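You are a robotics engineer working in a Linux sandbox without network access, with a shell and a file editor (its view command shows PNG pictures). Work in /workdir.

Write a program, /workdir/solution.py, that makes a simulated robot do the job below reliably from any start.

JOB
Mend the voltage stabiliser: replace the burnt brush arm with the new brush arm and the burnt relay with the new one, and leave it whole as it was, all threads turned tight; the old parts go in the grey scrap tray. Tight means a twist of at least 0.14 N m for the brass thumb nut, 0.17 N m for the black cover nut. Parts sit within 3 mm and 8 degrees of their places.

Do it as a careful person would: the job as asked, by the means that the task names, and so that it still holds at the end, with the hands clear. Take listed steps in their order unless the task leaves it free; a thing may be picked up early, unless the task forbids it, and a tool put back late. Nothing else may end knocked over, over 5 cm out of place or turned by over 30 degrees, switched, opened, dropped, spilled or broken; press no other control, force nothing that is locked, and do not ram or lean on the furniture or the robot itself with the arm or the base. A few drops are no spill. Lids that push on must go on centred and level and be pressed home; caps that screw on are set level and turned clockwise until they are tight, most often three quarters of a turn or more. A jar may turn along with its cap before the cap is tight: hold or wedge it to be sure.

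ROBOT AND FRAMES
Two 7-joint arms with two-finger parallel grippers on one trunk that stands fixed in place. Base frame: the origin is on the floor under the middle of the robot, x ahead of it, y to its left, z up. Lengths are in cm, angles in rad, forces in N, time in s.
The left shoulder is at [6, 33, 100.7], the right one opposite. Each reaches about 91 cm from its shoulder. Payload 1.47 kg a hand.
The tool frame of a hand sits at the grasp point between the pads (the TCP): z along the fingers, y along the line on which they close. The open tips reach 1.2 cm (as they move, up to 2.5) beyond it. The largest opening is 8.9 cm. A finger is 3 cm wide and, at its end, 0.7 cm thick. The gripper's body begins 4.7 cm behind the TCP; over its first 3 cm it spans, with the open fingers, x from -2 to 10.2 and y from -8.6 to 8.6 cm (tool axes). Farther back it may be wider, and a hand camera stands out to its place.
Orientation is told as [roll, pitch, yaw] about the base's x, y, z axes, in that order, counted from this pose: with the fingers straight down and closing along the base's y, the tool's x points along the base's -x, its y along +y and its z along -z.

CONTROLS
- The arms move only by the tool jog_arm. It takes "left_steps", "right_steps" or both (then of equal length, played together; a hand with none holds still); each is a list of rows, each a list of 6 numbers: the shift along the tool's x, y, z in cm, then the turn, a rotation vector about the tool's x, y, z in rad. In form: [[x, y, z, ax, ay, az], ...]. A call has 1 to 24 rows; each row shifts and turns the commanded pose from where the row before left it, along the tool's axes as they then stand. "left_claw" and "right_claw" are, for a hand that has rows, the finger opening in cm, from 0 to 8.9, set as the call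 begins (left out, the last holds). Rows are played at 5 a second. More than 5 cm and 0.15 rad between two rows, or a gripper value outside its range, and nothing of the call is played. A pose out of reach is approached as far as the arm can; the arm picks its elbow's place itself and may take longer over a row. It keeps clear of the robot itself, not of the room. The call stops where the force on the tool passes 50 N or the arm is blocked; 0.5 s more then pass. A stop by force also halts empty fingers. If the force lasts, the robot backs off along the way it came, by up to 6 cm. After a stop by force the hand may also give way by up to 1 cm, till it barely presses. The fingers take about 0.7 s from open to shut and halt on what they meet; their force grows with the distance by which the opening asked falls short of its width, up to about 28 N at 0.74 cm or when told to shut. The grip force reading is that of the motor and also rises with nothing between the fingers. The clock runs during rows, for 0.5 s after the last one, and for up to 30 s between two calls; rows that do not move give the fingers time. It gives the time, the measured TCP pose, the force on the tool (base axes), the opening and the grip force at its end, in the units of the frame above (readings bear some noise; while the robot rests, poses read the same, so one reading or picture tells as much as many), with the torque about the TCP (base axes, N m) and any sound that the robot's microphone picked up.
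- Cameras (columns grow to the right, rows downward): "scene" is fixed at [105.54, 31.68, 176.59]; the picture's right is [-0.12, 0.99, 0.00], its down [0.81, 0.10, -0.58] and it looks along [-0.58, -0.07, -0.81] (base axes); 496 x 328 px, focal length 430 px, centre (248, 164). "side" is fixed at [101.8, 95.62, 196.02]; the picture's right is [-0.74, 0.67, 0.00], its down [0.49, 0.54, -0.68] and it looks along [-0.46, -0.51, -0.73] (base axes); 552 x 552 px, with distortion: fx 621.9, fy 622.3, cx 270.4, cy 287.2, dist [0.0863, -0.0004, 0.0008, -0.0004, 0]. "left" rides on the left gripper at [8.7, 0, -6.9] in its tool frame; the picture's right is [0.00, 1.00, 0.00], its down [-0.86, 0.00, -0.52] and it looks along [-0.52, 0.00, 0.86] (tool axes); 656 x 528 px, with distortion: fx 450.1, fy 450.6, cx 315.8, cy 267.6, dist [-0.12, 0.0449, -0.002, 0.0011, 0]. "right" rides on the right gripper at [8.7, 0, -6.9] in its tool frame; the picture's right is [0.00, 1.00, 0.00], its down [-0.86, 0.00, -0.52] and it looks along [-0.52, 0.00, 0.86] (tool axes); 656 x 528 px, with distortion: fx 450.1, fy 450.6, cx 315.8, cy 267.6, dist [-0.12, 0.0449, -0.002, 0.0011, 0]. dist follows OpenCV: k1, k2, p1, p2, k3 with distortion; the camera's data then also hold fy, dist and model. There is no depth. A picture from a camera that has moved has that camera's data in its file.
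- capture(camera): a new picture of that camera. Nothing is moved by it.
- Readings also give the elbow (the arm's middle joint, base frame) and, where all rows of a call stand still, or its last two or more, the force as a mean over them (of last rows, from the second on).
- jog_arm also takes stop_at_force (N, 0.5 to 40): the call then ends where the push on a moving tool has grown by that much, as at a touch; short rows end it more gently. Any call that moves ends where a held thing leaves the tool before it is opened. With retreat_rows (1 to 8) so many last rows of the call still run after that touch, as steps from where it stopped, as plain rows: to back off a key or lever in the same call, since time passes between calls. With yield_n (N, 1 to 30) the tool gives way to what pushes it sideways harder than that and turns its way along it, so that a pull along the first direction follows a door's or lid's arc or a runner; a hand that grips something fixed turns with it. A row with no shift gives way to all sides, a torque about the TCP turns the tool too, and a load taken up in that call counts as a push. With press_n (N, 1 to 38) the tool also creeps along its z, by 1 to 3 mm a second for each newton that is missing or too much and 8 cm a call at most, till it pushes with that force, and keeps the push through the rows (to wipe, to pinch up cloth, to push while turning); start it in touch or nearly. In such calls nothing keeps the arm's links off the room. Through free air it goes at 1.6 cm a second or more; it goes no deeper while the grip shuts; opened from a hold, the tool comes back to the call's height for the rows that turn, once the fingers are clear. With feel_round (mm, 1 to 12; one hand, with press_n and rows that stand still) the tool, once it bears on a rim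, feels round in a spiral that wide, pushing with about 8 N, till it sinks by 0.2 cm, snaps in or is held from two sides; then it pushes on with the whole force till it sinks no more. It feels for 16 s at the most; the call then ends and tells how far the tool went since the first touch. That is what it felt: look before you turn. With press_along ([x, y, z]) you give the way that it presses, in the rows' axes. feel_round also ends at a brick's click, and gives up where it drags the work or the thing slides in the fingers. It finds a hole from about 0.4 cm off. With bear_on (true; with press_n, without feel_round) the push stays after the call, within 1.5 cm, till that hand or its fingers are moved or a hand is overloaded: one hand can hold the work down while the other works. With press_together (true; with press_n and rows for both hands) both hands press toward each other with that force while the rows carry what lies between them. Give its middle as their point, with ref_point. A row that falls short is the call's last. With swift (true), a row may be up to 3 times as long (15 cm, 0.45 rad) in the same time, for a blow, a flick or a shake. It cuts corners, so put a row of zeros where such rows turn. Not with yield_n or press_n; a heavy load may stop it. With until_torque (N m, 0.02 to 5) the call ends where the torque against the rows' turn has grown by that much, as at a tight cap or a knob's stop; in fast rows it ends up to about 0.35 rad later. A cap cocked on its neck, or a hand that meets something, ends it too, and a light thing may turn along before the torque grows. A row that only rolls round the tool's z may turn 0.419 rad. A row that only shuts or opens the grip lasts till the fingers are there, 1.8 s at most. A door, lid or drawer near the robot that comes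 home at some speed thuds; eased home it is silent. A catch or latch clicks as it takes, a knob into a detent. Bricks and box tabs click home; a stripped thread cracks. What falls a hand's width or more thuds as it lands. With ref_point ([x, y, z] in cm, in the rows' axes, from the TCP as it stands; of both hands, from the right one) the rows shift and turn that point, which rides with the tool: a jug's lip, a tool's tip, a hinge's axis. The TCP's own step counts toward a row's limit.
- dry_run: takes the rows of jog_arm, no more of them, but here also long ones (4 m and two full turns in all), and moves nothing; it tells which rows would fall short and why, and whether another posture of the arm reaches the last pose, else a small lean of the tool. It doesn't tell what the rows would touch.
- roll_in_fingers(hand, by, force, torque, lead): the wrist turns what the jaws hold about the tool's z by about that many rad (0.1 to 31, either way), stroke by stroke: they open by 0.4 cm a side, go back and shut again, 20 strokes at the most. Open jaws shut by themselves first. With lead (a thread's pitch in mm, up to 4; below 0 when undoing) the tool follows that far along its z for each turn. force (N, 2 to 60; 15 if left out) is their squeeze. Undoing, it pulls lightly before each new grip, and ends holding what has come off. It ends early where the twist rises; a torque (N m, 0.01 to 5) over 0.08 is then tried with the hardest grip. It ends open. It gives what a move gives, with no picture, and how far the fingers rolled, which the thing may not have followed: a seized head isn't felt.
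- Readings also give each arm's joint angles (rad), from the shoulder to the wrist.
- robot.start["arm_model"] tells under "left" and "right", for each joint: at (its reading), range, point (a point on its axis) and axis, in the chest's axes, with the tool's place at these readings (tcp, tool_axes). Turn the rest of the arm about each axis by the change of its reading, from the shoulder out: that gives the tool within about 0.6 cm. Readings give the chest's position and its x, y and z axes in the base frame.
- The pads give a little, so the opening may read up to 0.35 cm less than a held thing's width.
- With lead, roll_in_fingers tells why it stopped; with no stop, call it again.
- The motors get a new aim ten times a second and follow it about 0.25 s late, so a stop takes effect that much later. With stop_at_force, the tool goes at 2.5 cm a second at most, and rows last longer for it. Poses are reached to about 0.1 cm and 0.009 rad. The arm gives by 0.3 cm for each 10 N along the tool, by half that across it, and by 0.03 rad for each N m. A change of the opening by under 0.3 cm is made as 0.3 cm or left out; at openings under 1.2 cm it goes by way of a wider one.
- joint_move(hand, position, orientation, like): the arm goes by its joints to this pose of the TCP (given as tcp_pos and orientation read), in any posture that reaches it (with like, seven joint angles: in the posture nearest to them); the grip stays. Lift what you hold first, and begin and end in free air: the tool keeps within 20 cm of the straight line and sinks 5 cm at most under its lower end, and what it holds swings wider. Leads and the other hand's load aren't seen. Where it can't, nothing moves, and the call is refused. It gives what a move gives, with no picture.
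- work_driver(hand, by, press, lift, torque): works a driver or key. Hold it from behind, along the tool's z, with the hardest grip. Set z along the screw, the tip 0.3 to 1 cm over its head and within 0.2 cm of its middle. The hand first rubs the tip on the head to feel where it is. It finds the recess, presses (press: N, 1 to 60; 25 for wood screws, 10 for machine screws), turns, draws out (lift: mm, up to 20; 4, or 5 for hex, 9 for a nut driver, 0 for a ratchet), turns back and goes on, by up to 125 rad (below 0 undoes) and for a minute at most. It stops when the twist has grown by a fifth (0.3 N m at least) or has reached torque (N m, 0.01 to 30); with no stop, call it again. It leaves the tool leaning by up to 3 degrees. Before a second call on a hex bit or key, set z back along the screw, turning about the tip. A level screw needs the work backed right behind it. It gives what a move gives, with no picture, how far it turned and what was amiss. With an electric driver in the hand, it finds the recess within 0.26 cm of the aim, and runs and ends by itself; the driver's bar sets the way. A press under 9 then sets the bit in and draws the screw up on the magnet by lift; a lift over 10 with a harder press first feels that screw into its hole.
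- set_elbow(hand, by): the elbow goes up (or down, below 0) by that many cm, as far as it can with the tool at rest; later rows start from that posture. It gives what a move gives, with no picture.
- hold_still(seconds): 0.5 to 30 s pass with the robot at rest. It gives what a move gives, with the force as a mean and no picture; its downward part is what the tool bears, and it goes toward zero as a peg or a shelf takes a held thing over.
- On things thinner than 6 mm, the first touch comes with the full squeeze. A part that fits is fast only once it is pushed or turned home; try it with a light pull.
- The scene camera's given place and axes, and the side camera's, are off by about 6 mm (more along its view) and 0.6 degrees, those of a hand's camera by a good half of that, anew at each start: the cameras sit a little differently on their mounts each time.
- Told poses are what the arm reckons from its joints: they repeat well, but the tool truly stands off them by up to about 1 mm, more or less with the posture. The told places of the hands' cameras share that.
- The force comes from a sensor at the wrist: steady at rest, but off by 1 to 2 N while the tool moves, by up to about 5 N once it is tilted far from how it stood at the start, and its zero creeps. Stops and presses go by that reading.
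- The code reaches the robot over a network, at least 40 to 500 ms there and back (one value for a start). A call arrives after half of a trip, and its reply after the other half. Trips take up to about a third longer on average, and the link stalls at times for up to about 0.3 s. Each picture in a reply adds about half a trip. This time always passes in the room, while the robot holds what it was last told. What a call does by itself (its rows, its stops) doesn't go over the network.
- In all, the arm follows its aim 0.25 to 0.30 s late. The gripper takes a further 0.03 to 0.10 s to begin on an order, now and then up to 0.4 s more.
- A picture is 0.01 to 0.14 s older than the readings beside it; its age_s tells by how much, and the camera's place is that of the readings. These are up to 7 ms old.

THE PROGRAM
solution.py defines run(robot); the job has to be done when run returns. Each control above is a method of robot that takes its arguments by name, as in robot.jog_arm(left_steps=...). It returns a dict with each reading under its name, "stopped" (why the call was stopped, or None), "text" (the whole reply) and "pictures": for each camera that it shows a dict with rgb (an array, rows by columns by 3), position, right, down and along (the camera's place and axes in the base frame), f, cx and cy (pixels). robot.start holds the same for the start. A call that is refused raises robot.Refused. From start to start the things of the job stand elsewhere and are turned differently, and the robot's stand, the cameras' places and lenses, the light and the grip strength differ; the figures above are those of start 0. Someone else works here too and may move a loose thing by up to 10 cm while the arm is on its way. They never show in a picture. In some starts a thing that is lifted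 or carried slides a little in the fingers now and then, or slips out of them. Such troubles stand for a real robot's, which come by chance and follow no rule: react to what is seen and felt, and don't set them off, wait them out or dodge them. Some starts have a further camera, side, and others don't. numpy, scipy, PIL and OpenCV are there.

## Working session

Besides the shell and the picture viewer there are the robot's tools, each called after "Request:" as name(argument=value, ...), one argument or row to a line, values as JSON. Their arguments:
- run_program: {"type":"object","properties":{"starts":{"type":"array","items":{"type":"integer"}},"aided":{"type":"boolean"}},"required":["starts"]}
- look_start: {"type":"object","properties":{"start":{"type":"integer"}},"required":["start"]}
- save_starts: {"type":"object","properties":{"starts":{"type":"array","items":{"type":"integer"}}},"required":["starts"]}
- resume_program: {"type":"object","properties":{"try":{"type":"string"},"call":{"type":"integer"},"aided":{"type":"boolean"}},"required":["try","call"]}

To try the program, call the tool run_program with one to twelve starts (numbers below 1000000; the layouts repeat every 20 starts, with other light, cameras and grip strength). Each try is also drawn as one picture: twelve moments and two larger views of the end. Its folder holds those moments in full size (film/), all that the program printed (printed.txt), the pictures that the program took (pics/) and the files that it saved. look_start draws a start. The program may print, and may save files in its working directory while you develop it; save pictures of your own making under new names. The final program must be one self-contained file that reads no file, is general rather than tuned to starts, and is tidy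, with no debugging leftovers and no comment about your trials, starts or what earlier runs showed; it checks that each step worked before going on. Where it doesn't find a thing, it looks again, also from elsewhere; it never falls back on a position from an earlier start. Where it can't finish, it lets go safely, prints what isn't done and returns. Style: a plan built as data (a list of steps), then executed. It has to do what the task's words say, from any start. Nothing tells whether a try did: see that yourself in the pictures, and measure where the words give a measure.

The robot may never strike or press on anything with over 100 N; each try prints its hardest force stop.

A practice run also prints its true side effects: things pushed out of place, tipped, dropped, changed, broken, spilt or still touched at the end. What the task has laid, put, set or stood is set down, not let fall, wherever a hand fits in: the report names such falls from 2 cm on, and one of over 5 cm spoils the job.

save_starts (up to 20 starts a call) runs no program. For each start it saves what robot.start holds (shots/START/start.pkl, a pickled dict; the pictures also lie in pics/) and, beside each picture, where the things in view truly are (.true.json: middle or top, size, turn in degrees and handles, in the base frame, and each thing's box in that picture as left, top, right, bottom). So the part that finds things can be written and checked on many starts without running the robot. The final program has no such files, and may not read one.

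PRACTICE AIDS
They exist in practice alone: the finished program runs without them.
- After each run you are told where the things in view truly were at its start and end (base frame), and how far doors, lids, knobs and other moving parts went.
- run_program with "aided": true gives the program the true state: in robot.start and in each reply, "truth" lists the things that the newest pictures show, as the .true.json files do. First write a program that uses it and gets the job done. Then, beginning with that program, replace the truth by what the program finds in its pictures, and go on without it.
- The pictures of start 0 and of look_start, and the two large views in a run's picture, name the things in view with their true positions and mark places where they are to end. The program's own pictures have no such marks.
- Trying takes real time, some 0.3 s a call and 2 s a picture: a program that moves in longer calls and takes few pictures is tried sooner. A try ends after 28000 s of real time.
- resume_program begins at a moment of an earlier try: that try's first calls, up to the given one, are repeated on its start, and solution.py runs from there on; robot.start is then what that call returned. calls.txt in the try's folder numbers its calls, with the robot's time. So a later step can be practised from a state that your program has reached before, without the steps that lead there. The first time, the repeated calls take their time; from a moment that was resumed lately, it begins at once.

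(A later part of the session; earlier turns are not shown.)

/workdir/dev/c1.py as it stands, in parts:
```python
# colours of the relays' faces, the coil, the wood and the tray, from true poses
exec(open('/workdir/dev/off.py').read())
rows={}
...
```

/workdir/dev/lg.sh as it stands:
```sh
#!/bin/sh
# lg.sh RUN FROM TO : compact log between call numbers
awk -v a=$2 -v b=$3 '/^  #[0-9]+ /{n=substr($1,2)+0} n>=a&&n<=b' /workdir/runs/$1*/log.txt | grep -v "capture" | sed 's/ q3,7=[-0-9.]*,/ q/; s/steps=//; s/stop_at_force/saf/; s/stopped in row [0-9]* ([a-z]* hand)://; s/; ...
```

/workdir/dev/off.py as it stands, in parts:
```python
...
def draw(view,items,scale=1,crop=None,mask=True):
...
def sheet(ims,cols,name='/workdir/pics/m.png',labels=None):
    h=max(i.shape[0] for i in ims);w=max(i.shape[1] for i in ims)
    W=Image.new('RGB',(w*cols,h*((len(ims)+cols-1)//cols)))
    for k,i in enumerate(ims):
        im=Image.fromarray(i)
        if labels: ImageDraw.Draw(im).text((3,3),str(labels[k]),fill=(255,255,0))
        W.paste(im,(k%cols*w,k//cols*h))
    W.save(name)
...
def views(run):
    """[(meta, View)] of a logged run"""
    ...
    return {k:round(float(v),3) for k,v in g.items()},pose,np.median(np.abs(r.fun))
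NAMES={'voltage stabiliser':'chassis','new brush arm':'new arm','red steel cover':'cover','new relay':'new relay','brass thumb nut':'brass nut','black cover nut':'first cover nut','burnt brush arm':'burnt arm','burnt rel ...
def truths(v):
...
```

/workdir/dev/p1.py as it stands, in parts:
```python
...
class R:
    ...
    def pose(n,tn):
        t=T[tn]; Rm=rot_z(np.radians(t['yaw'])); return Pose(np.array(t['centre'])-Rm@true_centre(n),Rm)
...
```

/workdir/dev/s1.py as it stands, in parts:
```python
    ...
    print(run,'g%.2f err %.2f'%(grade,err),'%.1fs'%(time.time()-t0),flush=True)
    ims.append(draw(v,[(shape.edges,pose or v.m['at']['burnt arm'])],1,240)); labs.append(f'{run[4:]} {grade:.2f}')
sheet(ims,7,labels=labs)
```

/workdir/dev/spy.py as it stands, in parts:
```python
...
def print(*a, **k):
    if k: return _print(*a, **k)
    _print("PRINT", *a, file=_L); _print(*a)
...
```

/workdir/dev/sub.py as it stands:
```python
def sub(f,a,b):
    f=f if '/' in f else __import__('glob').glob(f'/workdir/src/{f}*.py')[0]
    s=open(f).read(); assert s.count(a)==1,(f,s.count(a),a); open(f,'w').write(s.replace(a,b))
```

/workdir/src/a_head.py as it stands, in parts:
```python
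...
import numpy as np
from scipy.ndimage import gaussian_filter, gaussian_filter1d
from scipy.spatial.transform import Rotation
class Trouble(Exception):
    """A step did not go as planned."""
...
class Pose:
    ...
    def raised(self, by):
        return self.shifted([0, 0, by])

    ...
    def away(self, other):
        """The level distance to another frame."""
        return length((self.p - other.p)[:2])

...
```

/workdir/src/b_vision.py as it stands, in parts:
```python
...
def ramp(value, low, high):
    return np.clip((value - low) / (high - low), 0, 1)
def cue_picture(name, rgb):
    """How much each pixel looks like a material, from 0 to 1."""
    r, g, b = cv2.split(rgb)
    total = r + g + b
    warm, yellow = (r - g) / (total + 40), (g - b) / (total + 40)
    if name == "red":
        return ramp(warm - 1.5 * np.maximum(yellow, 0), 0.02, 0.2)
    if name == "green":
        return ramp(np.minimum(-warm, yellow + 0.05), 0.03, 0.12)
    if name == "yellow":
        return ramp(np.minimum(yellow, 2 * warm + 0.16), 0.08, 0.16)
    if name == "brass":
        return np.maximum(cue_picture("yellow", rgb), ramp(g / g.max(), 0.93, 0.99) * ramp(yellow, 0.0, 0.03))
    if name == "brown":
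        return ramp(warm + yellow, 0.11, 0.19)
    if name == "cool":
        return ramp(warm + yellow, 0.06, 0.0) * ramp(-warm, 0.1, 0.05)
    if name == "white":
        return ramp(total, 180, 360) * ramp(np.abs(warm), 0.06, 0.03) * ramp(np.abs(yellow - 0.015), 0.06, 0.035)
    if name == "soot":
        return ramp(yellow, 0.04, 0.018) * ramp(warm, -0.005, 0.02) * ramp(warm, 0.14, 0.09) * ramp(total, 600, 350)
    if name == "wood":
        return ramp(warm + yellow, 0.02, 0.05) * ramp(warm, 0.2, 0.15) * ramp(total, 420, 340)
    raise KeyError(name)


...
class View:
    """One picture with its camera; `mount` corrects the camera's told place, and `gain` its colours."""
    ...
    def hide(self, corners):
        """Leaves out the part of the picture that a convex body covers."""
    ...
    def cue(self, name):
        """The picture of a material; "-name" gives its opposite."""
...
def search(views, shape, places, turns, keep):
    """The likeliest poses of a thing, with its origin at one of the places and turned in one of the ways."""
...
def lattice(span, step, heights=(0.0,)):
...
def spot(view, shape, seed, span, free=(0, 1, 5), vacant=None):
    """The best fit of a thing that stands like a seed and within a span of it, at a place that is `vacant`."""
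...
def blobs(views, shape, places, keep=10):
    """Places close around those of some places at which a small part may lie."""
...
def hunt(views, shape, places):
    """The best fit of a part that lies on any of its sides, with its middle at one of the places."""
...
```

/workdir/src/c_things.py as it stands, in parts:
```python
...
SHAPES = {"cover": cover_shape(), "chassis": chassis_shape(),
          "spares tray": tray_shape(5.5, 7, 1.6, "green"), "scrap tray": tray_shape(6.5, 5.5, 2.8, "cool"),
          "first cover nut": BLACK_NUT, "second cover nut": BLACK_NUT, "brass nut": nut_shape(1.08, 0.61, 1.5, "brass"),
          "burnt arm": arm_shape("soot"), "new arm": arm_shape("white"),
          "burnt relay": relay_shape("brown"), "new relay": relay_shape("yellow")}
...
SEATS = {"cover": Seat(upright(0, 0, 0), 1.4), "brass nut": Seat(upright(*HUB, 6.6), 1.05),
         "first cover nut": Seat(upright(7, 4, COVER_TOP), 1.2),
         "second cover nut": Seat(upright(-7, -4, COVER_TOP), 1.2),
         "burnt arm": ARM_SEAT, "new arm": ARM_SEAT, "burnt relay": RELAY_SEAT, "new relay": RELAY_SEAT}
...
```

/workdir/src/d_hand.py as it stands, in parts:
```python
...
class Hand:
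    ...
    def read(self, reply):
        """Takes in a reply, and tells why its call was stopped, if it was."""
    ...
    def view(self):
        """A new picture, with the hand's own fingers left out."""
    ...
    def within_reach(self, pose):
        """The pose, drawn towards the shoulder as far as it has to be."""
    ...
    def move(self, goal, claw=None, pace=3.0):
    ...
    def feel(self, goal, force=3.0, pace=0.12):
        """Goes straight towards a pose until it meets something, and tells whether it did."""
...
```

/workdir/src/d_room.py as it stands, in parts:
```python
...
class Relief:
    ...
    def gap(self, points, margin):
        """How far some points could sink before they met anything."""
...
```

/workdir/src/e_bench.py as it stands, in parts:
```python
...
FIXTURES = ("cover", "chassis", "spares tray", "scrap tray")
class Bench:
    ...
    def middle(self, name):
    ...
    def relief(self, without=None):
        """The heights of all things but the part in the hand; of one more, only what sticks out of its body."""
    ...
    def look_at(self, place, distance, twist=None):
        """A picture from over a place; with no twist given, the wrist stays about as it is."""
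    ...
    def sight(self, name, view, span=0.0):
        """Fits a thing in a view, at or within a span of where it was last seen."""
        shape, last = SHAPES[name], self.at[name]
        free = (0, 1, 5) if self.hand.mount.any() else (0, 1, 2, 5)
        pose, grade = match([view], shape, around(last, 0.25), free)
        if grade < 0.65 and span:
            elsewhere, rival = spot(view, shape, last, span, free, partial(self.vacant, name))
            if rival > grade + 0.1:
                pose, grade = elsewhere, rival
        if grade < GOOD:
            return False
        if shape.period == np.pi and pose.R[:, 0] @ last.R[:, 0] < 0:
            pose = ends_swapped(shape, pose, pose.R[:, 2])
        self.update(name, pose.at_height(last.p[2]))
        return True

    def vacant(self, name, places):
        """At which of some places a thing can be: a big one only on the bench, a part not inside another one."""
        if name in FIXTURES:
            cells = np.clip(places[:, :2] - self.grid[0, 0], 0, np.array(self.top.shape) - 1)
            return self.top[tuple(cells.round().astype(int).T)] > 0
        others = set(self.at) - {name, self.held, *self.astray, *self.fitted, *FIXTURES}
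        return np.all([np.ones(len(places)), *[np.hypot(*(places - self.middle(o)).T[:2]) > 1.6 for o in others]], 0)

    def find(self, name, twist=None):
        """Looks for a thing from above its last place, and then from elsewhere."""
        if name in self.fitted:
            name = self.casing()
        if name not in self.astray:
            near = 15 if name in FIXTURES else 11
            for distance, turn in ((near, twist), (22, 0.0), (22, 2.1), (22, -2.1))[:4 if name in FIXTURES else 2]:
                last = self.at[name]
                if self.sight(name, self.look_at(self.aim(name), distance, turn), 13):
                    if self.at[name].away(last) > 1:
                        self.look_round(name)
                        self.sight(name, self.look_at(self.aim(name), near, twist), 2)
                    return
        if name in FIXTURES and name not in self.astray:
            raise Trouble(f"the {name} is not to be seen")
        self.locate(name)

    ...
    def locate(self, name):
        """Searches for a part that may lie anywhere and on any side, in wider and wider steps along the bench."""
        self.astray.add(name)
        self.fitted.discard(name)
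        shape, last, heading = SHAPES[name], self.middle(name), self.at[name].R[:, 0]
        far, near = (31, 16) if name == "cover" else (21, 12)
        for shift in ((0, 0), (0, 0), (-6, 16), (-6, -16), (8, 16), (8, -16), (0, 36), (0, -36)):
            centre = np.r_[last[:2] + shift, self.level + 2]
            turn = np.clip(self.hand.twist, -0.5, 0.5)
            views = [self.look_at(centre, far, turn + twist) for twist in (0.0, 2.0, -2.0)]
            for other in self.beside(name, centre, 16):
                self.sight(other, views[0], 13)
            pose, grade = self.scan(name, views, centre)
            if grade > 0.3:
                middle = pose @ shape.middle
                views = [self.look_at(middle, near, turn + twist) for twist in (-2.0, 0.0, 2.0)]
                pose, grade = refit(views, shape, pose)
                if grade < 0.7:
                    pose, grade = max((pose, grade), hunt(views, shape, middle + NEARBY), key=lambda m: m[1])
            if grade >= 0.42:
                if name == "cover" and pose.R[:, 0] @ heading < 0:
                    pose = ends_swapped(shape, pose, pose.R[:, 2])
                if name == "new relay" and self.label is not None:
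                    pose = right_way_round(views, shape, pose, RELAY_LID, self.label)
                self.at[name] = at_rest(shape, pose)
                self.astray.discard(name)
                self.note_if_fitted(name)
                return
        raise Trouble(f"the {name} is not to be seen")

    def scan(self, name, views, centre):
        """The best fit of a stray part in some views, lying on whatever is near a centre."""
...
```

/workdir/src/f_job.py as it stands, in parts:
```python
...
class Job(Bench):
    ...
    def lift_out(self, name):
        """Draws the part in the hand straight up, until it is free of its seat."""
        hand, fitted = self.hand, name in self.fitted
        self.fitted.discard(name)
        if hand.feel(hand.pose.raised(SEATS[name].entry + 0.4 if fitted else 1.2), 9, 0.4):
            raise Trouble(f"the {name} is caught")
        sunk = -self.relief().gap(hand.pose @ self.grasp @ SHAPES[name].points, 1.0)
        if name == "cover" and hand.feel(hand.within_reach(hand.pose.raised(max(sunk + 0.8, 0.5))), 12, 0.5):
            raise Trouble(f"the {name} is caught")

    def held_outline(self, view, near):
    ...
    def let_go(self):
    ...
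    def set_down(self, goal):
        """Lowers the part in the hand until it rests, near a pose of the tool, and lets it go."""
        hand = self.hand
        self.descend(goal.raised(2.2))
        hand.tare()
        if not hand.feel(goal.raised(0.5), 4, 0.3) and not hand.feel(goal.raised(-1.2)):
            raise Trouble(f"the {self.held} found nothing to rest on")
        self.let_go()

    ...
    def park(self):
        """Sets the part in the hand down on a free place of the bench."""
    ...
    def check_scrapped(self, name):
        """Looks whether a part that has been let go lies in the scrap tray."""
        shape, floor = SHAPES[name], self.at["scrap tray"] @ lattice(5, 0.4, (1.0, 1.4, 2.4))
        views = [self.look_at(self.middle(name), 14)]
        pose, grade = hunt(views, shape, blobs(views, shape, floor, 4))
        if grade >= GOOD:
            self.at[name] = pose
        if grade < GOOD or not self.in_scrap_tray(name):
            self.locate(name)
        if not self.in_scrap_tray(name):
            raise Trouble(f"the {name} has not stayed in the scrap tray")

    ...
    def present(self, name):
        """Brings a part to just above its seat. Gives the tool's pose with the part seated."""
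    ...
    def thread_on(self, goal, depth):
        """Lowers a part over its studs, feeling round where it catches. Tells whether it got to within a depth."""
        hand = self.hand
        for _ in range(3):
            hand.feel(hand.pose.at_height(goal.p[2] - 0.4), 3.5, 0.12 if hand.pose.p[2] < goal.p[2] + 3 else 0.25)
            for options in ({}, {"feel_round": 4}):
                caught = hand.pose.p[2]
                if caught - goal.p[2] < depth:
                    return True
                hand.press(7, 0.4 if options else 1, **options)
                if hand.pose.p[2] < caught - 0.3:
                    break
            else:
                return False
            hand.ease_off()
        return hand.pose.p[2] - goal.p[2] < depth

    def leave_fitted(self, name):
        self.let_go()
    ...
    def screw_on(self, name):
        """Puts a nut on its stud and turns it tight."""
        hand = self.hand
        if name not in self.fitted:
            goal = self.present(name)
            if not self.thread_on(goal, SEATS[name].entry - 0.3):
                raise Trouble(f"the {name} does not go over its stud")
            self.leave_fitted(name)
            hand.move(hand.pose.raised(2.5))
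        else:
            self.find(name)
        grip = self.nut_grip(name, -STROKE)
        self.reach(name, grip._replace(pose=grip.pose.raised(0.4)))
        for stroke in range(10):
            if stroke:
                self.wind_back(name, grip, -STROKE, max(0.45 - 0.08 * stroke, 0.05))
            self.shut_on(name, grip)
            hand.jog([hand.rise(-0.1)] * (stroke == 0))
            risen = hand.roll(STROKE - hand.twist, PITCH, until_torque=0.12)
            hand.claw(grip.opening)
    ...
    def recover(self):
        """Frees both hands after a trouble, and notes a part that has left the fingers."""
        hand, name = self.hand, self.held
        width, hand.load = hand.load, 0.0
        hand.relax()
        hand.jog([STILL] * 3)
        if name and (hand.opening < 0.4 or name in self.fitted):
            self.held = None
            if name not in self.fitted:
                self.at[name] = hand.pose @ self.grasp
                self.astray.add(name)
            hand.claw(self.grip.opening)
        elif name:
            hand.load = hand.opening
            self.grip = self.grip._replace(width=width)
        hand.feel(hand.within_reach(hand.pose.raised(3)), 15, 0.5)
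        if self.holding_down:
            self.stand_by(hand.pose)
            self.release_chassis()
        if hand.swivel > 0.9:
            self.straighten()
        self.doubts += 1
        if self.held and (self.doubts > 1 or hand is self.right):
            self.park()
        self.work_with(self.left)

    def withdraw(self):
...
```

```bash
cd /workdir && sh dev/lg.sh 041_start316 586 602 170 | grep -v "look_at>travel\|PRINT\|settle" | cut -c1-170; ls runs/041_start316/film
```

```text
 #586 t1103.5 descend>travel 2:[0.18,-0.15,1.09,0,0,-0.01] > p[52.24,-15.65,83.56] F[0.0,0.4,-0.6] Tz0.01 w2.09 q0.093 
 #587 t1105.1 descend>feel 2:[-0.06,-0.03,0.67] saf=7 > p[52.25,-15.65,83.49] F[-0.3,0.4,-0.1] Tz0.01 w2.09 q0.094 STOP 
TROUBLE the hand met something on its way down @ <module>>run>attempt>scrap>set_down>descend
 #588 t1106.5 recover 3:[0] > p[52.25,-15.65,83.49] F[-0.19,0.55,-0.25] Tz0.01 w2.09 q0.094 
 #589 t1108.7 recover>feel 7:[0.01,-0.01,-3.0] saf=15 > p[52.29,-15.61,86.59] F[0.1,0.6,-1.1] Tz0.0 w2.09 q0.087 
 #590 t1112.6 descend>travel 15:[-28.45,-23.0,3.18,0,0,-0.5] > p[42.07,19.98,83.35] F[0.2,0.4,-0.8] Tz0.01 w2.09 q-0.016 
 #591 t1113.8 descend>feel 2:[0.06,0.05,0.81,0,0,-0.01] saf=7 > p[42.12,19.81,82.55] F[0.0,0.2,-0.9] Tz0.01 w2.09 q0.002 
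 #592 t1115.2 set_down>tare 3:[0] > p[42.12,19.82,82.56] F[0.15,0.21,-0.93] Tz0.01 w2.09 q0.002 
 #593 t1117.2 set_down>feel 6:[-0.05,-0.08,1.72] saf=4 > p[42.13,19.91,80.84] F[0.0,0.3,-1.0] Tz0.01 w2.09 q0.007 
 #594 t1121.0 set_down>feel 15:[-0.02,0.01,1.7] saf=3.0 > p[42.11,19.97,79.19] F[0.4,0.3,-0.7] Tz0.01 w2.09 q0.016 
TROUBLE the burnt relay found nothing to rest on @ <module>>run>attempt>recover>park>set_down
 #595 t1122.4 recover 3:[0] > p[42.12,19.97,79.2] F[0.44,0.35,-0.79] Tz0.01 w2.09 q0.016 
 #596 t1124.6 recover>feel 7:[-0.01,0,-3.0] saf=15 > p[42.05,19.95,82.13] F[0.1,0.4,-0.8] Tz0.0 w2.09 q-0.002 
 #597 t1125.9 descend>travel 2:[0.06,0.02,-0.41] > p[42.1,19.95,82.54] F[0.1,0.6,-1.0] Tz0.01 w2.09 q-0.002 
 #598 t1127.3 set_down>tare 3:[0] > p[42.1,19.95,82.54] F[0.05,0.51,-1.11] Tz0.0 w2.09 q-0.002 
 #599 t1129.3 set_down>feel 6:[0.01,0.04,1.7] saf=4 > p[42.1,19.9,80.93] F[0.4,0.6,-1.0] Tz0.01 w2.09 q-0.016 
 #600 t1133.1 set_down>feel 15:[-0.01,-0.02,1.79,0.01,0,-0.01] saf=3.0 > p[42.06,19.85,79.11] F[0.0,0.5,-0.8] Tz0.01 w2.09 q0.021 
TROUBLE the burnt relay found nothing to rest on @ <module>>run>attempt>recover>park>set_down
 #601 t1134.5 recover 3:[0] > p[42.09,19.84,79.14] F[-0.12,0.58,-0.82] Tz0.02 w2.09 q0.021 
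 #602 t1136.7 recover>feel 7:[-0.01,0,-3.0] saf=15 > p[42.06,19.87,82.1] F[-0.2,0.6,-0.9] Tz0.0 w2.09 q0.0 
00_0s.png
01_41s.png
02_97s.png
03_139s.png
04_198s.png
05_279s.png
06_432s.png
07_591s.png
08_738s.png
09_862s.png
10_1065s.png
11_1216s.png
```

View /workdir/runs/041_start316/film.png

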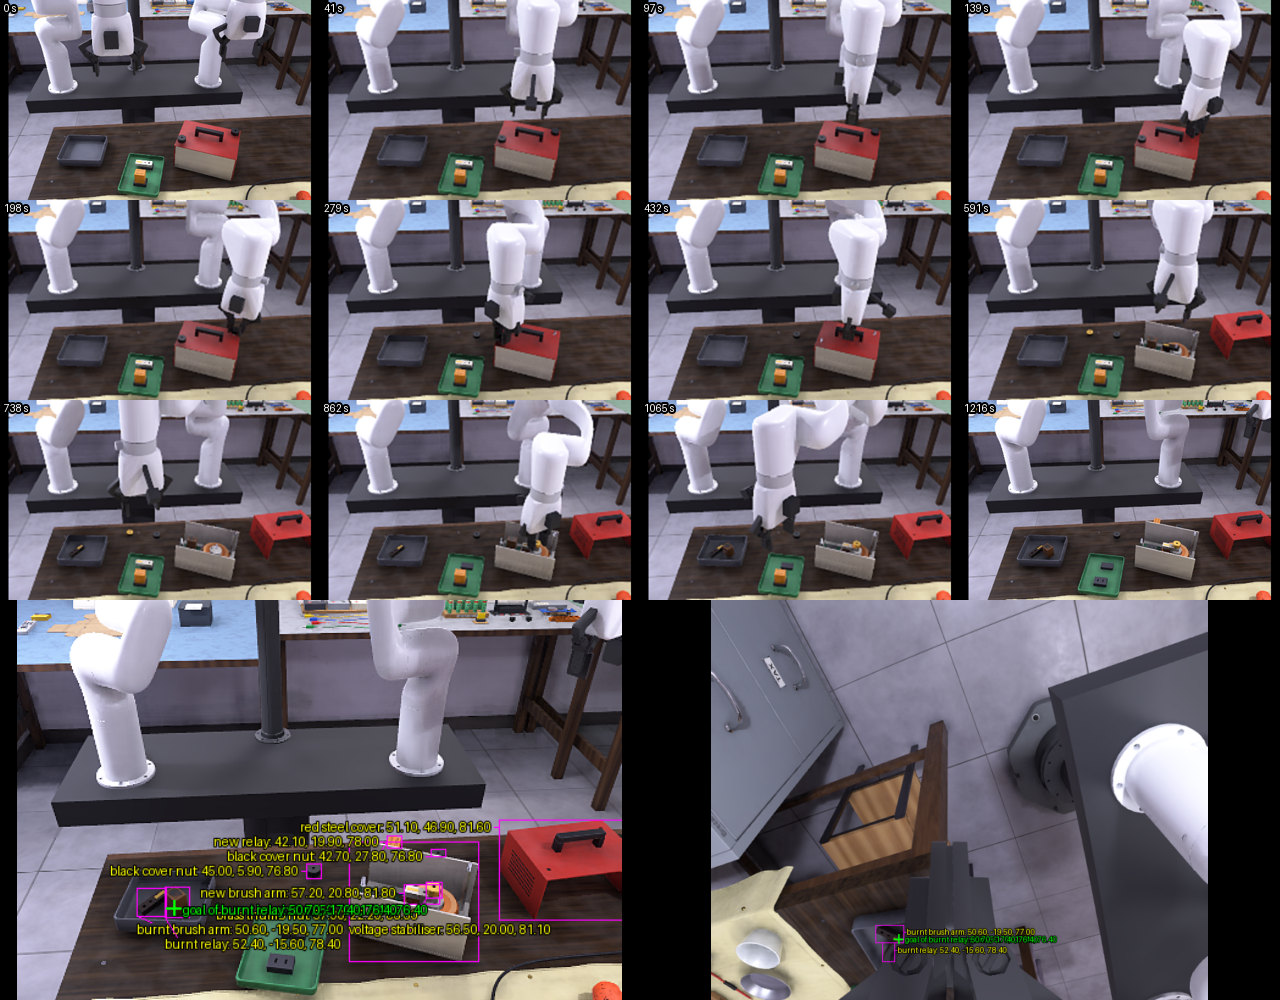

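```bash
cd /workdir && cp -r src old/src_041 && python - <<'E'
import sys; sys.path.insert(0,'dev')
from sub import sub
sub('a_head','from scipy.ndimage import gaussian_filter, gaussian_filter1d','from scipy.ndimage import gaussian_filter, gaussian_filter1d, median_filter')
sub('b_vision','''        return ramp(warm + yellow, 0.11, 0.19)
''','''        tint = warm + yellow
        ground = cv2.resize(median_filter(tint[::8, ::8], 25), tint.shape[::-1])
        return ramp(tint - np.clip(ground, -0.02, 0.08), 0.03, 0.11) * ramp(tint, 0.29, 0.24)
''')
sub('e_bench','''            elsewhere, rival = spot(view, shape, last, span, free, partial(self.vacant, name))
''','''            elsewhere, rival = spot(self.screened(name, view), shape, last, span, free, partial(self.vacant, name))
''')
sub('e_bench','''        if name in FIXTURES:
            cells = np.clip(places[:, :2] - self.grid[0, 0], 0, np.array(self.top.shape) - 1)
            return self.top[tuple(cells.round().astype(int).T)] > 0
        others = set(self.at) - {name, self.held, *self.astray, *self.fitted, *FIXTURES}
        return np.all([np.ones(len(places)), *[np.hypot(*(places - self.middle(o)).T[:2]) > 1.6 for o in others]], 0)
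''','''        if name in FIXTURES:
            cells = np.clip(places[:, :2] - self.grid[0, 0], 0, np.array(self.top.shape) - 1)
            return self.top[tuple(cells.round().astype(int).T)] > 0
        gaps = [np.hypot(*(places - self.middle(other)).T[:2]) for other in self.rivals(name)]
        return np.all([np.ones(len(places)), *[gap > 1.6 for gap in gaps]], 0)

    def rivals(self, name):
        """The other parts that could be taken for a part: the loose ones, and its twin wherever that is."""
        others = set() if name in FIXTURES else set(self.at) - {name, self.held, *self.astray, *FIXTURES}
        return [other for other in others if other not in self.fitted or SHAPES[other] is SHAPES[name]]

    def screened(self, name, view):
        """A view with a part's rivals left out."""
        for other in self.rivals(name):
            shape = SHAPES[other]
            view.hide(self.at[other] @ (shape.middle + 1.15 * (shape.solids[0] - shape.middle)))
        return view
''')
sub('e_bench','''            pose, grade = self.scan(name, views, centre)
''','''            pose, grade = self.scan(name, [self.screened(name, view) for view in views], centre)
''')
sub('e_bench','''                views = [self.look_at(middle, near, turn + twist) for twist in (-2.0, 0.0, 2.0)]
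''','''                views = [self.screened(name, self.look_at(middle, near, turn + twist)) for twist in (-2.0, 0.0, 2.0)]
''')
sub('f_job','''        views = [self.look_at(self.middle(name), 14)]
''','''        views = [self.screened(name, self.look_at(self.middle(name), 14))]
''')
sub('f_job','''        if hand.feel(hand.pose.raised(SEATS[name].entry + 0.4 if fitted else 1.2), 9, 0.4):
            raise Trouble(f"the {name} is caught")
        sunk = -self.relief().gap(hand.pose @ self.grasp @ SHAPES[name].points, 1.0)
        if name == "cover" and hand.feel(hand.within_reach(hand.pose.raised(max(sunk + 0.8, 0.5))), 12, 0.5):
            raise Trouble(f"the {name} is caught")
''','''        caught = hand.feel(hand.pose.raised(SEATS[name].entry + 0.4 if fitted else 1.2), 12 if fitted else 9, 0.4)
        if name == "cover" and not caught:
            sunk = -self.relief().gap(hand.pose @ self.grasp @ SHAPES[name].points, 1.0)
            caught = hand.feel(hand.within_reach(hand.pose.raised(max(sunk + 0.8, 0.5))), 12, 0.5)
        if caught:
            if name != "cover":
                self.let_go()
                self.astray.add(name)
            raise Trouble(f"the {name} is caught")
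''')
sub('f_job','not hand.feel(goal.raised(-1.2)):','not hand.feel(goal.raised(-3)):')
sub('f_job','''                if caught - goal.p[2] < depth:
                    return True
''','''                if caught - goal.p[2] < depth:
                    return hand.pose.away(goal) < 0.6
''')
sub('f_job','''        return hand.pose.p[2] - goal.p[2] < depth

''','''        return hand.pose.p[2] - goal.p[2] < depth and hand.pose.away(goal) < 0.6

''')
sub('f_job','''        if name not in self.fitted:
            goal = self.present(name)
            if not self.thread_on(goal, SEATS[name].entry - 0.3):
                raise Trouble(f"the {name} does not go over its stud")
            self.leave_fitted(name)
            hand.move(hand.pose.raised(2.5))
        else:
            self.find(name)
''','''        if name in self.fitted:
            self.locate(name)
        if name not in self.fitted:
            goal = self.present(name)
            if not self.thread_on(goal, SEATS[name].entry - 0.3):
                raise Trouble(f"the {name} does not go over its stud")
            self.leave_fitted(name)
            hand.move(hand.pose.raised(2.5))
''')
sub('f_job','''        if self.held and (self.doubts > 1 or hand is self.right):
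            self.park()
''','''        if self.held and (self.doubts > 1 or hand is self.right):
            self.park()
            self.astray.add(name)
''')
E
grep -h "thread_on>" runs/03[23]*/log.txt runs/041*/log.txt | wc -l; python - <<'E'
# sideways distance between the pose at 'present>tare' and the end of thread_on, in earlier logs
import glob,re,numpy as np
D=[]
for f in glob.glob('/workdir/runs/03[0234]*/log.txt')+glob.glob('/workdir/runs/041*/log.txt'):
    p0=None;last=None;step=''
    for l in open(f):
        if l.startswith('STEP'): step=l.split(')')[0].split('(')[-1]
        m=re.search(r'-> l p\[(.*?)\]',l)
        if not m: continue
        p=np.array(list(map(float,m.group(1).split(','))))
        if 'present>tare' in l: p0=p;last=None
        elif 'thread_on' in l: last=p
        elif last is not None and p0 is not None:
            D.append((round(float(np.hypot(*(last-p0)[:2])),2),f[-20:-8],step,l.split()[2])); last=None
D.sort(reverse=True); print(len(D)); [print(d) for d in D[:10]]
E
```

```text
200
136
(1.26, '041_start314', "'screw_on', 'second cover nut'", 'recover')
(0.98, '041_start314', "'screw_on', 'second cover nut'", 'let_go>claw')
(0.25, '033_start149', "'screw_on', 'second cover nut'", 'let_go>claw')
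(0.24, '034_start165', "'screw_on', 'second cover nut'", 'let_go>claw')
(0.24, '033_start157', "'screw_on', 'second cover nut'", 'let_go>claw')
(0.23, '034_start172', "'screw_on', 'second cover nut'", 'let_go>claw')
(0.22, '033_start149', "'screw_on', 'first cover nut'", 'let_go>claw')
(0.2, '034_start172', "'screw_on', 'first cover nut'", 'let_go>claw')
(0.2, '032_start141', "'screw_on', 'second cover nut'", 'let_go>claw')
(0.18, '041_start315', "'screw_on', 'second cover nut'", 'let_go>claw')
```

```bash
cd /workdir && cat > dev/s2.py <<'E'
# the scrap check, replayed on the views that run 041 took for it
exec(open('/workdir/dev/off.py').read())
ims=[];labs=[]
for d in sorted(glob.glob('/workdir/runs/04[1-9]*/views.pkl')):
    run=d.split('/')[-2]; L=open(d[:-9]+'log.txt').read().split('\n')
    N=[int(l.split()[0][1:]) for l in L if 'capture' in l and l.startswith('  #')]
    V={v.m['n']:v for v in views(run)}; prev=None
    for n in N:
        v=V.get(n)
        if v is None: continue
        if prev is not None and (prev.m['held'] or '').startswith('burnt') and not v.m['held'] and v.tool.away(v.m['at']['scrap tray'])<16:
            name=prev.m['held']; shape=SHAPES[name]
            if name=='burnt relay':
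                sh=SHAPES['burnt arm']; v.hide(v.m['at']['burnt arm']@(sh.middle+1.15*(sh.solids[0]-sh.middle)))
            t=[t for t in v.m['truth'] or [] if t['name']==name.replace(' arm',' brush arm')]
            t0=time.time(); floor=v.m['at']['scrap tray']@lattice(5,0.4,(1.0,1.4,2.4))
            pose,grade=hunt([v],shape,blobs([v],shape,floor,4))
            err=(pose@shape.middle-t[0]['centre']).round(1) if t and pose else -1
            print(run,n,name,'g%.2f'%grade,err,'%.1fs'%(time.time()-t0),flush=True)
            if name=='burnt relay':
                ims.append(draw(v,[(shape.edges,pose or v.m['at'][name])],1,240)); labs.append(f'{run[4:]} {grade:.2f}')
                w=View.__new__(View); w.__dict__=dict(v.__dict__); w.rgb=np.dstack([255*v.cue('brown')]*3)
                ims.append(draw(w,[(shape.edges,pose or v.m['at'][name])],1,240)); labs.append('')
        prev=v
sheet(ims,6,labels=labs)
E
python dev/s2.py
```

```text
041_start301 321 burnt arm g0.93 [ 0.  -0.1  0.2] 0.4s
041_start301 510 burnt relay g0.97 [ 0.3 -0.1 -0.1] 0.3s
041_start302 326 burnt arm g0.97 [ 0.   0.3 -0.1] 0.4s
041_start302 515 burnt relay g0.80 [ 0.2  0.3 -0.2] 0.3s
041_start303 361 burnt arm g0.93 [-0.2  0.2  0. ] 0.4s
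041_start303 565 burnt relay g0.96 [0.1 0.2 0.1] 0.3s
041_start305 355 burnt arm g0.97 [-0.1 -0.1  0.2] 0.4s
041_start305 515 burnt relay g0.94 [-0.2  0.2  0.4] 0.3s
041_start307 323 burnt arm g0.94 [-0.1  0.1  0.1] 0.4s
041_start307 692 burnt relay g0.84 [0.3 0.4 0.2] 0.3s
041_start312 321 burnt arm g0.97 [-0.1  0.1  0. ] 0.4s
041_start314 323 burnt arm g0.97 [0.1 0.2 0.1] 0.4s
041_start314 508 burnt relay g0.98 [ 0.1  0.2 -0. ] 0.3s
041_start315 321 burnt arm g0.92 [ 0.1  0.1 -0.1] 0.4s
041_start315 605 burnt relay g0.11 -1 0.3s
041_start316 355 burnt arm g0.85 [-0.1  0.   0.1] 0.4s
041_start316 540 burnt relay g0.98 [-0.2  0.3 -0.4] 0.3s
```

View /workdir/pics/m.png

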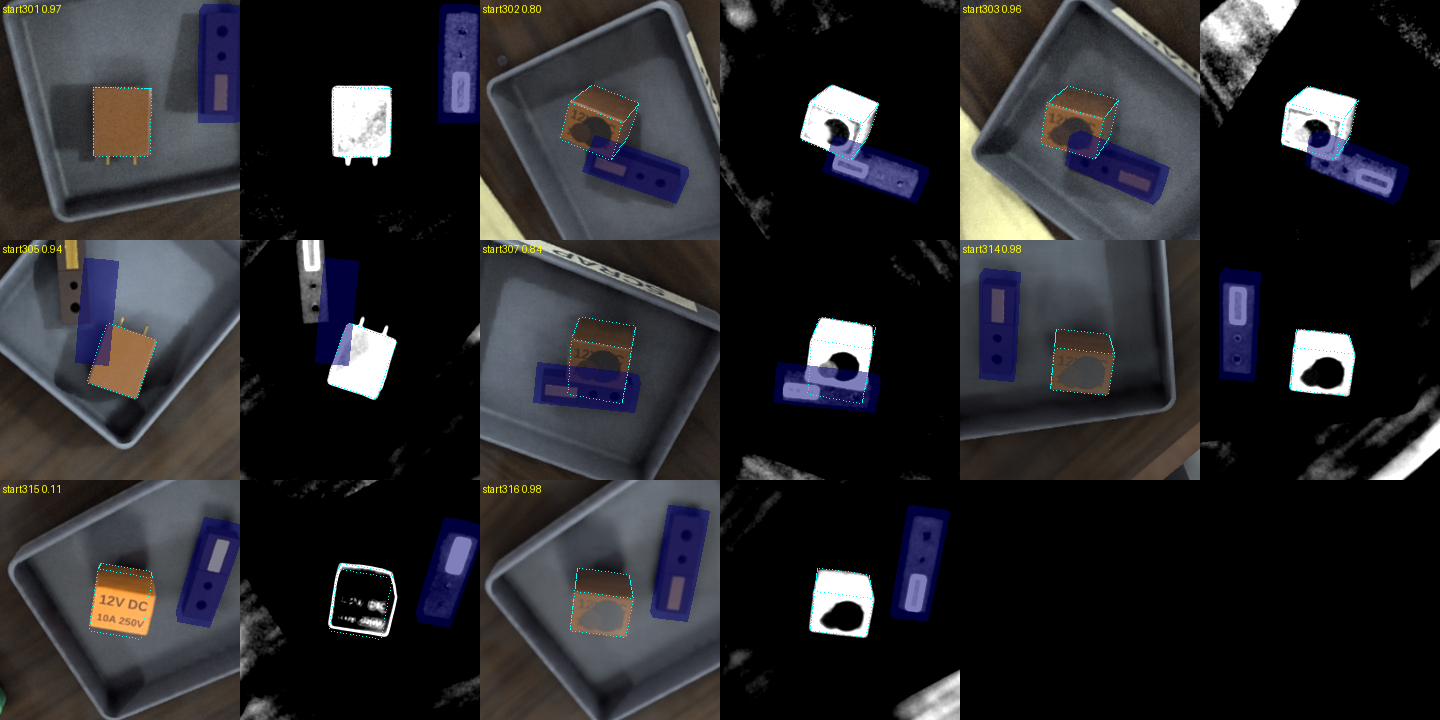

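```bash
cd /workdir && ls src dev old | head -100 && wc -l src/*.py && awk 'length>120' src/*.py | head
```

```text
dev:
base.py
build.py
c1.py
ckl.py
drops.py
e1.py
e2.py
e3.py
e4.py
e5.py
e6.py
e7.py
g1.py
g10.py
g11.py
g12.py
g13.py
g14.py
g15.py
g16.py
g2.py
g3.py
g4.py
g5.py
g6.py
g7.py
g8.py
g9.py
hdr.py
k2.py
kin.py
lg.sh
m0.pkl
mont.py
mounts.pkl
mp.py
n1.py
n2.py
n3.py
n4.py
n5.py
n6.py
off.py
p0.pkl
p1.py
p1.sh
p2.py
p3.py
s1.py
s2.py
seq.py
spy.py
sub.py
t.py
vis.py
x0.py
x1.py
x10.py
x11.py
x12.py
x2.py
x3.py
x4.py
x5.py
x6.py
x7.py
x8.py
x9.py

old:
final_040.py
src_041
src_before_collar
src_v1

src:
a_head.py
b_vision.py
c_things.py
d_hand.py
d_room.py
e_bench.py
f_job.py
   169 src/a_head.py
   502 src/b_vision.py
   127 src/c_things.py
   196 src/d_hand.py
   113 src/d_room.py
   374 src/e_bench.py
   692 src/f_job.py
  2173 total
```

```bash
cd /workdir && diff -ru old/src_041 src | head -400
```

```text
diff -ru old/src_041/a_head.py src/a_head.py
--- old/src_041/a_head.py	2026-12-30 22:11:17.219084866 +0000
+++ src/a_head.py	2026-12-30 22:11:17.236615928 +0000
@@ -10,7 +10,7 @@
 
 import cv2
 import numpy as np
-from scipy.ndimage import gaussian_filter, gaussian_filter1d
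+from scipy.ndimage import gaussian_filter, gaussian_filter1d, median_filter
 from scipy.spatial.transform import Rotation
 
 
diff -ru old/src_041/b_vision.py src/b_vision.py
--- old/src_041/b_vision.py	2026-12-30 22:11:17.219123716 +0000
+++ src/b_vision.py	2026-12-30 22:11:17.237129049 +0000
@@ -21,7 +21,9 @@
     if name == "brass":
         return np.maximum(cue_picture("yellow", rgb), ramp(g / g.max(), 0.93, 0.99) * ramp(yellow, 0.0, 0.03))
     if name == "brown":
-        return ramp(warm + yellow, 0.11, 0.19)
+        tint = warm + yellow
+        ground = cv2.resize(median_filter(tint[::8, ::8], 25), tint.shape[::-1])
+        return ramp(tint - np.clip(ground, -0.02, 0.08), 0.03, 0.11) * ramp(tint, 0.29, 0.24)
     if name == "cool":
         return ramp(warm + yellow, 0.06, 0.0) * ramp(-warm, 0.1, 0.05)
     if name == "white":
diff -ru old/src_041/e_bench.py src/e_bench.py
--- old/src_041/e_bench.py	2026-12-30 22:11:17.219137326 +0000
+++ src/e_bench.py	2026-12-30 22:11:17.237575919 +0000
@@ -121,7 +121,7 @@
         free = (0, 1, 5) if self.hand.mount.any() else (0, 1, 2, 5)
         pose, grade = match([view], shape, around(last, 0.25), free)
         if grade < 0.65 and span:
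-            elsewhere, rival = spot(view, shape, last, span, free, partial(self.vacant, name))
+            elsewhere, rival = spot(self.screened(name, view), shape, last, span, free, partial(self.vacant, name))
             if rival > grade + 0.1:
                 pose, grade = elsewhere, rival
         if grade < GOOD:
@@ -136,8 +136,20 @@
         if name in FIXTURES:
             cells = np.clip(places[:, :2] - self.grid[0, 0], 0, np.array(self.top.shape) - 1)
             return self.top[tuple(cells.round().astype(int).T)] > 0
-        others = set(self.at) - {name, self.held, *self.astray, *self.fitted, *FIXTURES}
-        return np.all([np.ones(len(places)), *[np.hypot(*(places - self.middle(o)).T[:2]) > 1.6 for o in others]], 0)
+        gaps = [np.hypot(*(places - self.middle(other)).T[:2]) for other in self.rivals(name)]
+        return np.all([np.ones(len(places)), *[gap > 1.6 for gap in gaps]], 0)
+
+    def rivals(self, name):
+        """The other parts that could be taken for a part: the loose ones, and its twin wherever that is."""
+        others = set() if name in FIXTURES else set(self.at) - {name, self.held, *self.astray, *FIXTURES}
+        return [other for other in others if other not in self.fitted or SHAPES[other] is SHAPES[name]]
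+
+    def screened(self, name, view):
+        """A view with a part's rivals left out."""
+        for other in self.rivals(name):
+            shape = SHAPES[other]
+            view.hide(self.at[other] @ (shape.middle + 1.15 * (shape.solids[0] - shape.middle)))
+        return view
 
     def find(self, name, twist=None):
         """Looks for a thing from above its last place, and then from elsewhere."""
@@ -182,10 +194,10 @@
             views = [self.look_at(centre, far, turn + twist) for twist in (0.0, 2.0, -2.0)]
             for other in self.beside(name, centre, 16):
                 self.sight(other, views[0], 13)
-            pose, grade = self.scan(name, views, centre)
+            pose, grade = self.scan(name, [self.screened(name, view) for view in views], centre)
             if grade > 0.3:
                 middle = pose @ shape.middle
-                views = [self.look_at(middle, near, turn + twist) for twist in (-2.0, 0.0, 2.0)]
+                views = [self.screened(name, self.look_at(middle, near, turn + twist)) for twist in (-2.0, 0.0, 2.0)]
                 pose, grade = refit(views, shape, pose)
                 if grade < 0.7:
                     pose, grade = max((pose, grade), hunt(views, shape, middle + NEARBY), key=lambda m: m[1])
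diff -ru old/src_041/f_job.py src/f_job.py
--- old/src_041/f_job.py	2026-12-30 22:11:17.219106386 +0000
+++ src/f_job.py	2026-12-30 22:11:17.238383570 +0000
@@ -103,10 +103,14 @@
         """Draws the part in the hand straight up, until it is free of its seat."""
         hand, fitted = self.hand, name in self.fitted
         self.fitted.discard(name)
-        if hand.feel(hand.pose.raised(SEATS[name].entry + 0.4 if fitted else 1.2), 9, 0.4):
-            raise Trouble(f"the {name} is caught")
-        sunk = -self.relief().gap(hand.pose @ self.grasp @ SHAPES[name].points, 1.0)
-        if name == "cover" and hand.feel(hand.within_reach(hand.pose.raised(max(sunk + 0.8, 0.5))), 12, 0.5):
+        caught = hand.feel(hand.pose.raised(SEATS[name].entry + 0.4 if fitted else 1.2), 12 if fitted else 9, 0.4)
+        if name == "cover" and not caught:
+            sunk = -self.relief().gap(hand.pose @ self.grasp @ SHAPES[name].points, 1.0)
+            caught = hand.feel(hand.within_reach(hand.pose.raised(max(sunk + 0.8, 0.5))), 12, 0.5)
+        if caught:
+            if name != "cover":
+                self.let_go()
+                self.astray.add(name)
             raise Trouble(f"the {name} is caught")
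 
     def held_outline(self, view, near):
@@ -150,7 +154,7 @@
         hand = self.hand
         self.descend(goal.raised(2.2))
         hand.tare()
-        if not hand.feel(goal.raised(0.5), 4, 0.3) and not hand.feel(goal.raised(-1.2)):
+        if not hand.feel(goal.raised(0.5), 4, 0.3) and not hand.feel(goal.raised(-3)):
             raise Trouble(f"the {self.held} found nothing to rest on")
         self.let_go()
 
@@ -378,7 +382,7 @@
     def check_scrapped(self, name):
         """Looks whether a part that has been let go lies in the scrap tray."""
         shape, floor = SHAPES[name], self.at["scrap tray"] @ lattice(5, 0.4, (1.0, 1.4, 2.4))
-        views = [self.look_at(self.middle(name), 14)]
+        views = [self.screened(name, self.look_at(self.middle(name), 14))]
         pose, grade = hunt(views, shape, blobs(views, shape, floor, 4))
         if grade >= GOOD:
             self.at[name] = pose
@@ -471,14 +475,14 @@
             for options in ({}, {"feel_round": 4}):
                 caught = hand.pose.p[2]
                 if caught - goal.p[2] < depth:
-                    return True
+                    return hand.pose.away(goal) < 0.6
                 hand.press(7, 0.4 if options else 1, **options)
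                 if hand.pose.p[2] < caught - 0.3:
                     break
             else:
                 return False
             hand.ease_off()
-        return hand.pose.p[2] - goal.p[2] < depth
+        return hand.pose.p[2] - goal.p[2] < depth and hand.pose.away(goal) < 0.6
 
     def leave_fitted(self, name):
         self.let_go()
@@ -508,14 +512,14 @@
     def screw_on(self, name):
         """Puts a nut on its stud and turns it tight."""
         hand = self.hand
+        if name in self.fitted:
+            self.locate(name)
         if name not in self.fitted:
             goal = self.present(name)
             if not self.thread_on(goal, SEATS[name].entry - 0.3):
                 raise Trouble(f"the {name} does not go over its stud")
             self.leave_fitted(name)
             hand.move(hand.pose.raised(2.5))
-        else:
-            self.find(name)
         grip = self.nut_grip(name, -STROKE)
         self.reach(name, grip._replace(pose=grip.pose.raised(0.4)))
         for stroke in range(10):
@@ -627,6 +631,7 @@
         self.doubts += 1
         if self.held and (self.doubts > 1 or hand is self.right):
             self.park()
+            self.astray.add(name)
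         self.work_with(self.left)
 
     def withdraw(self):
```

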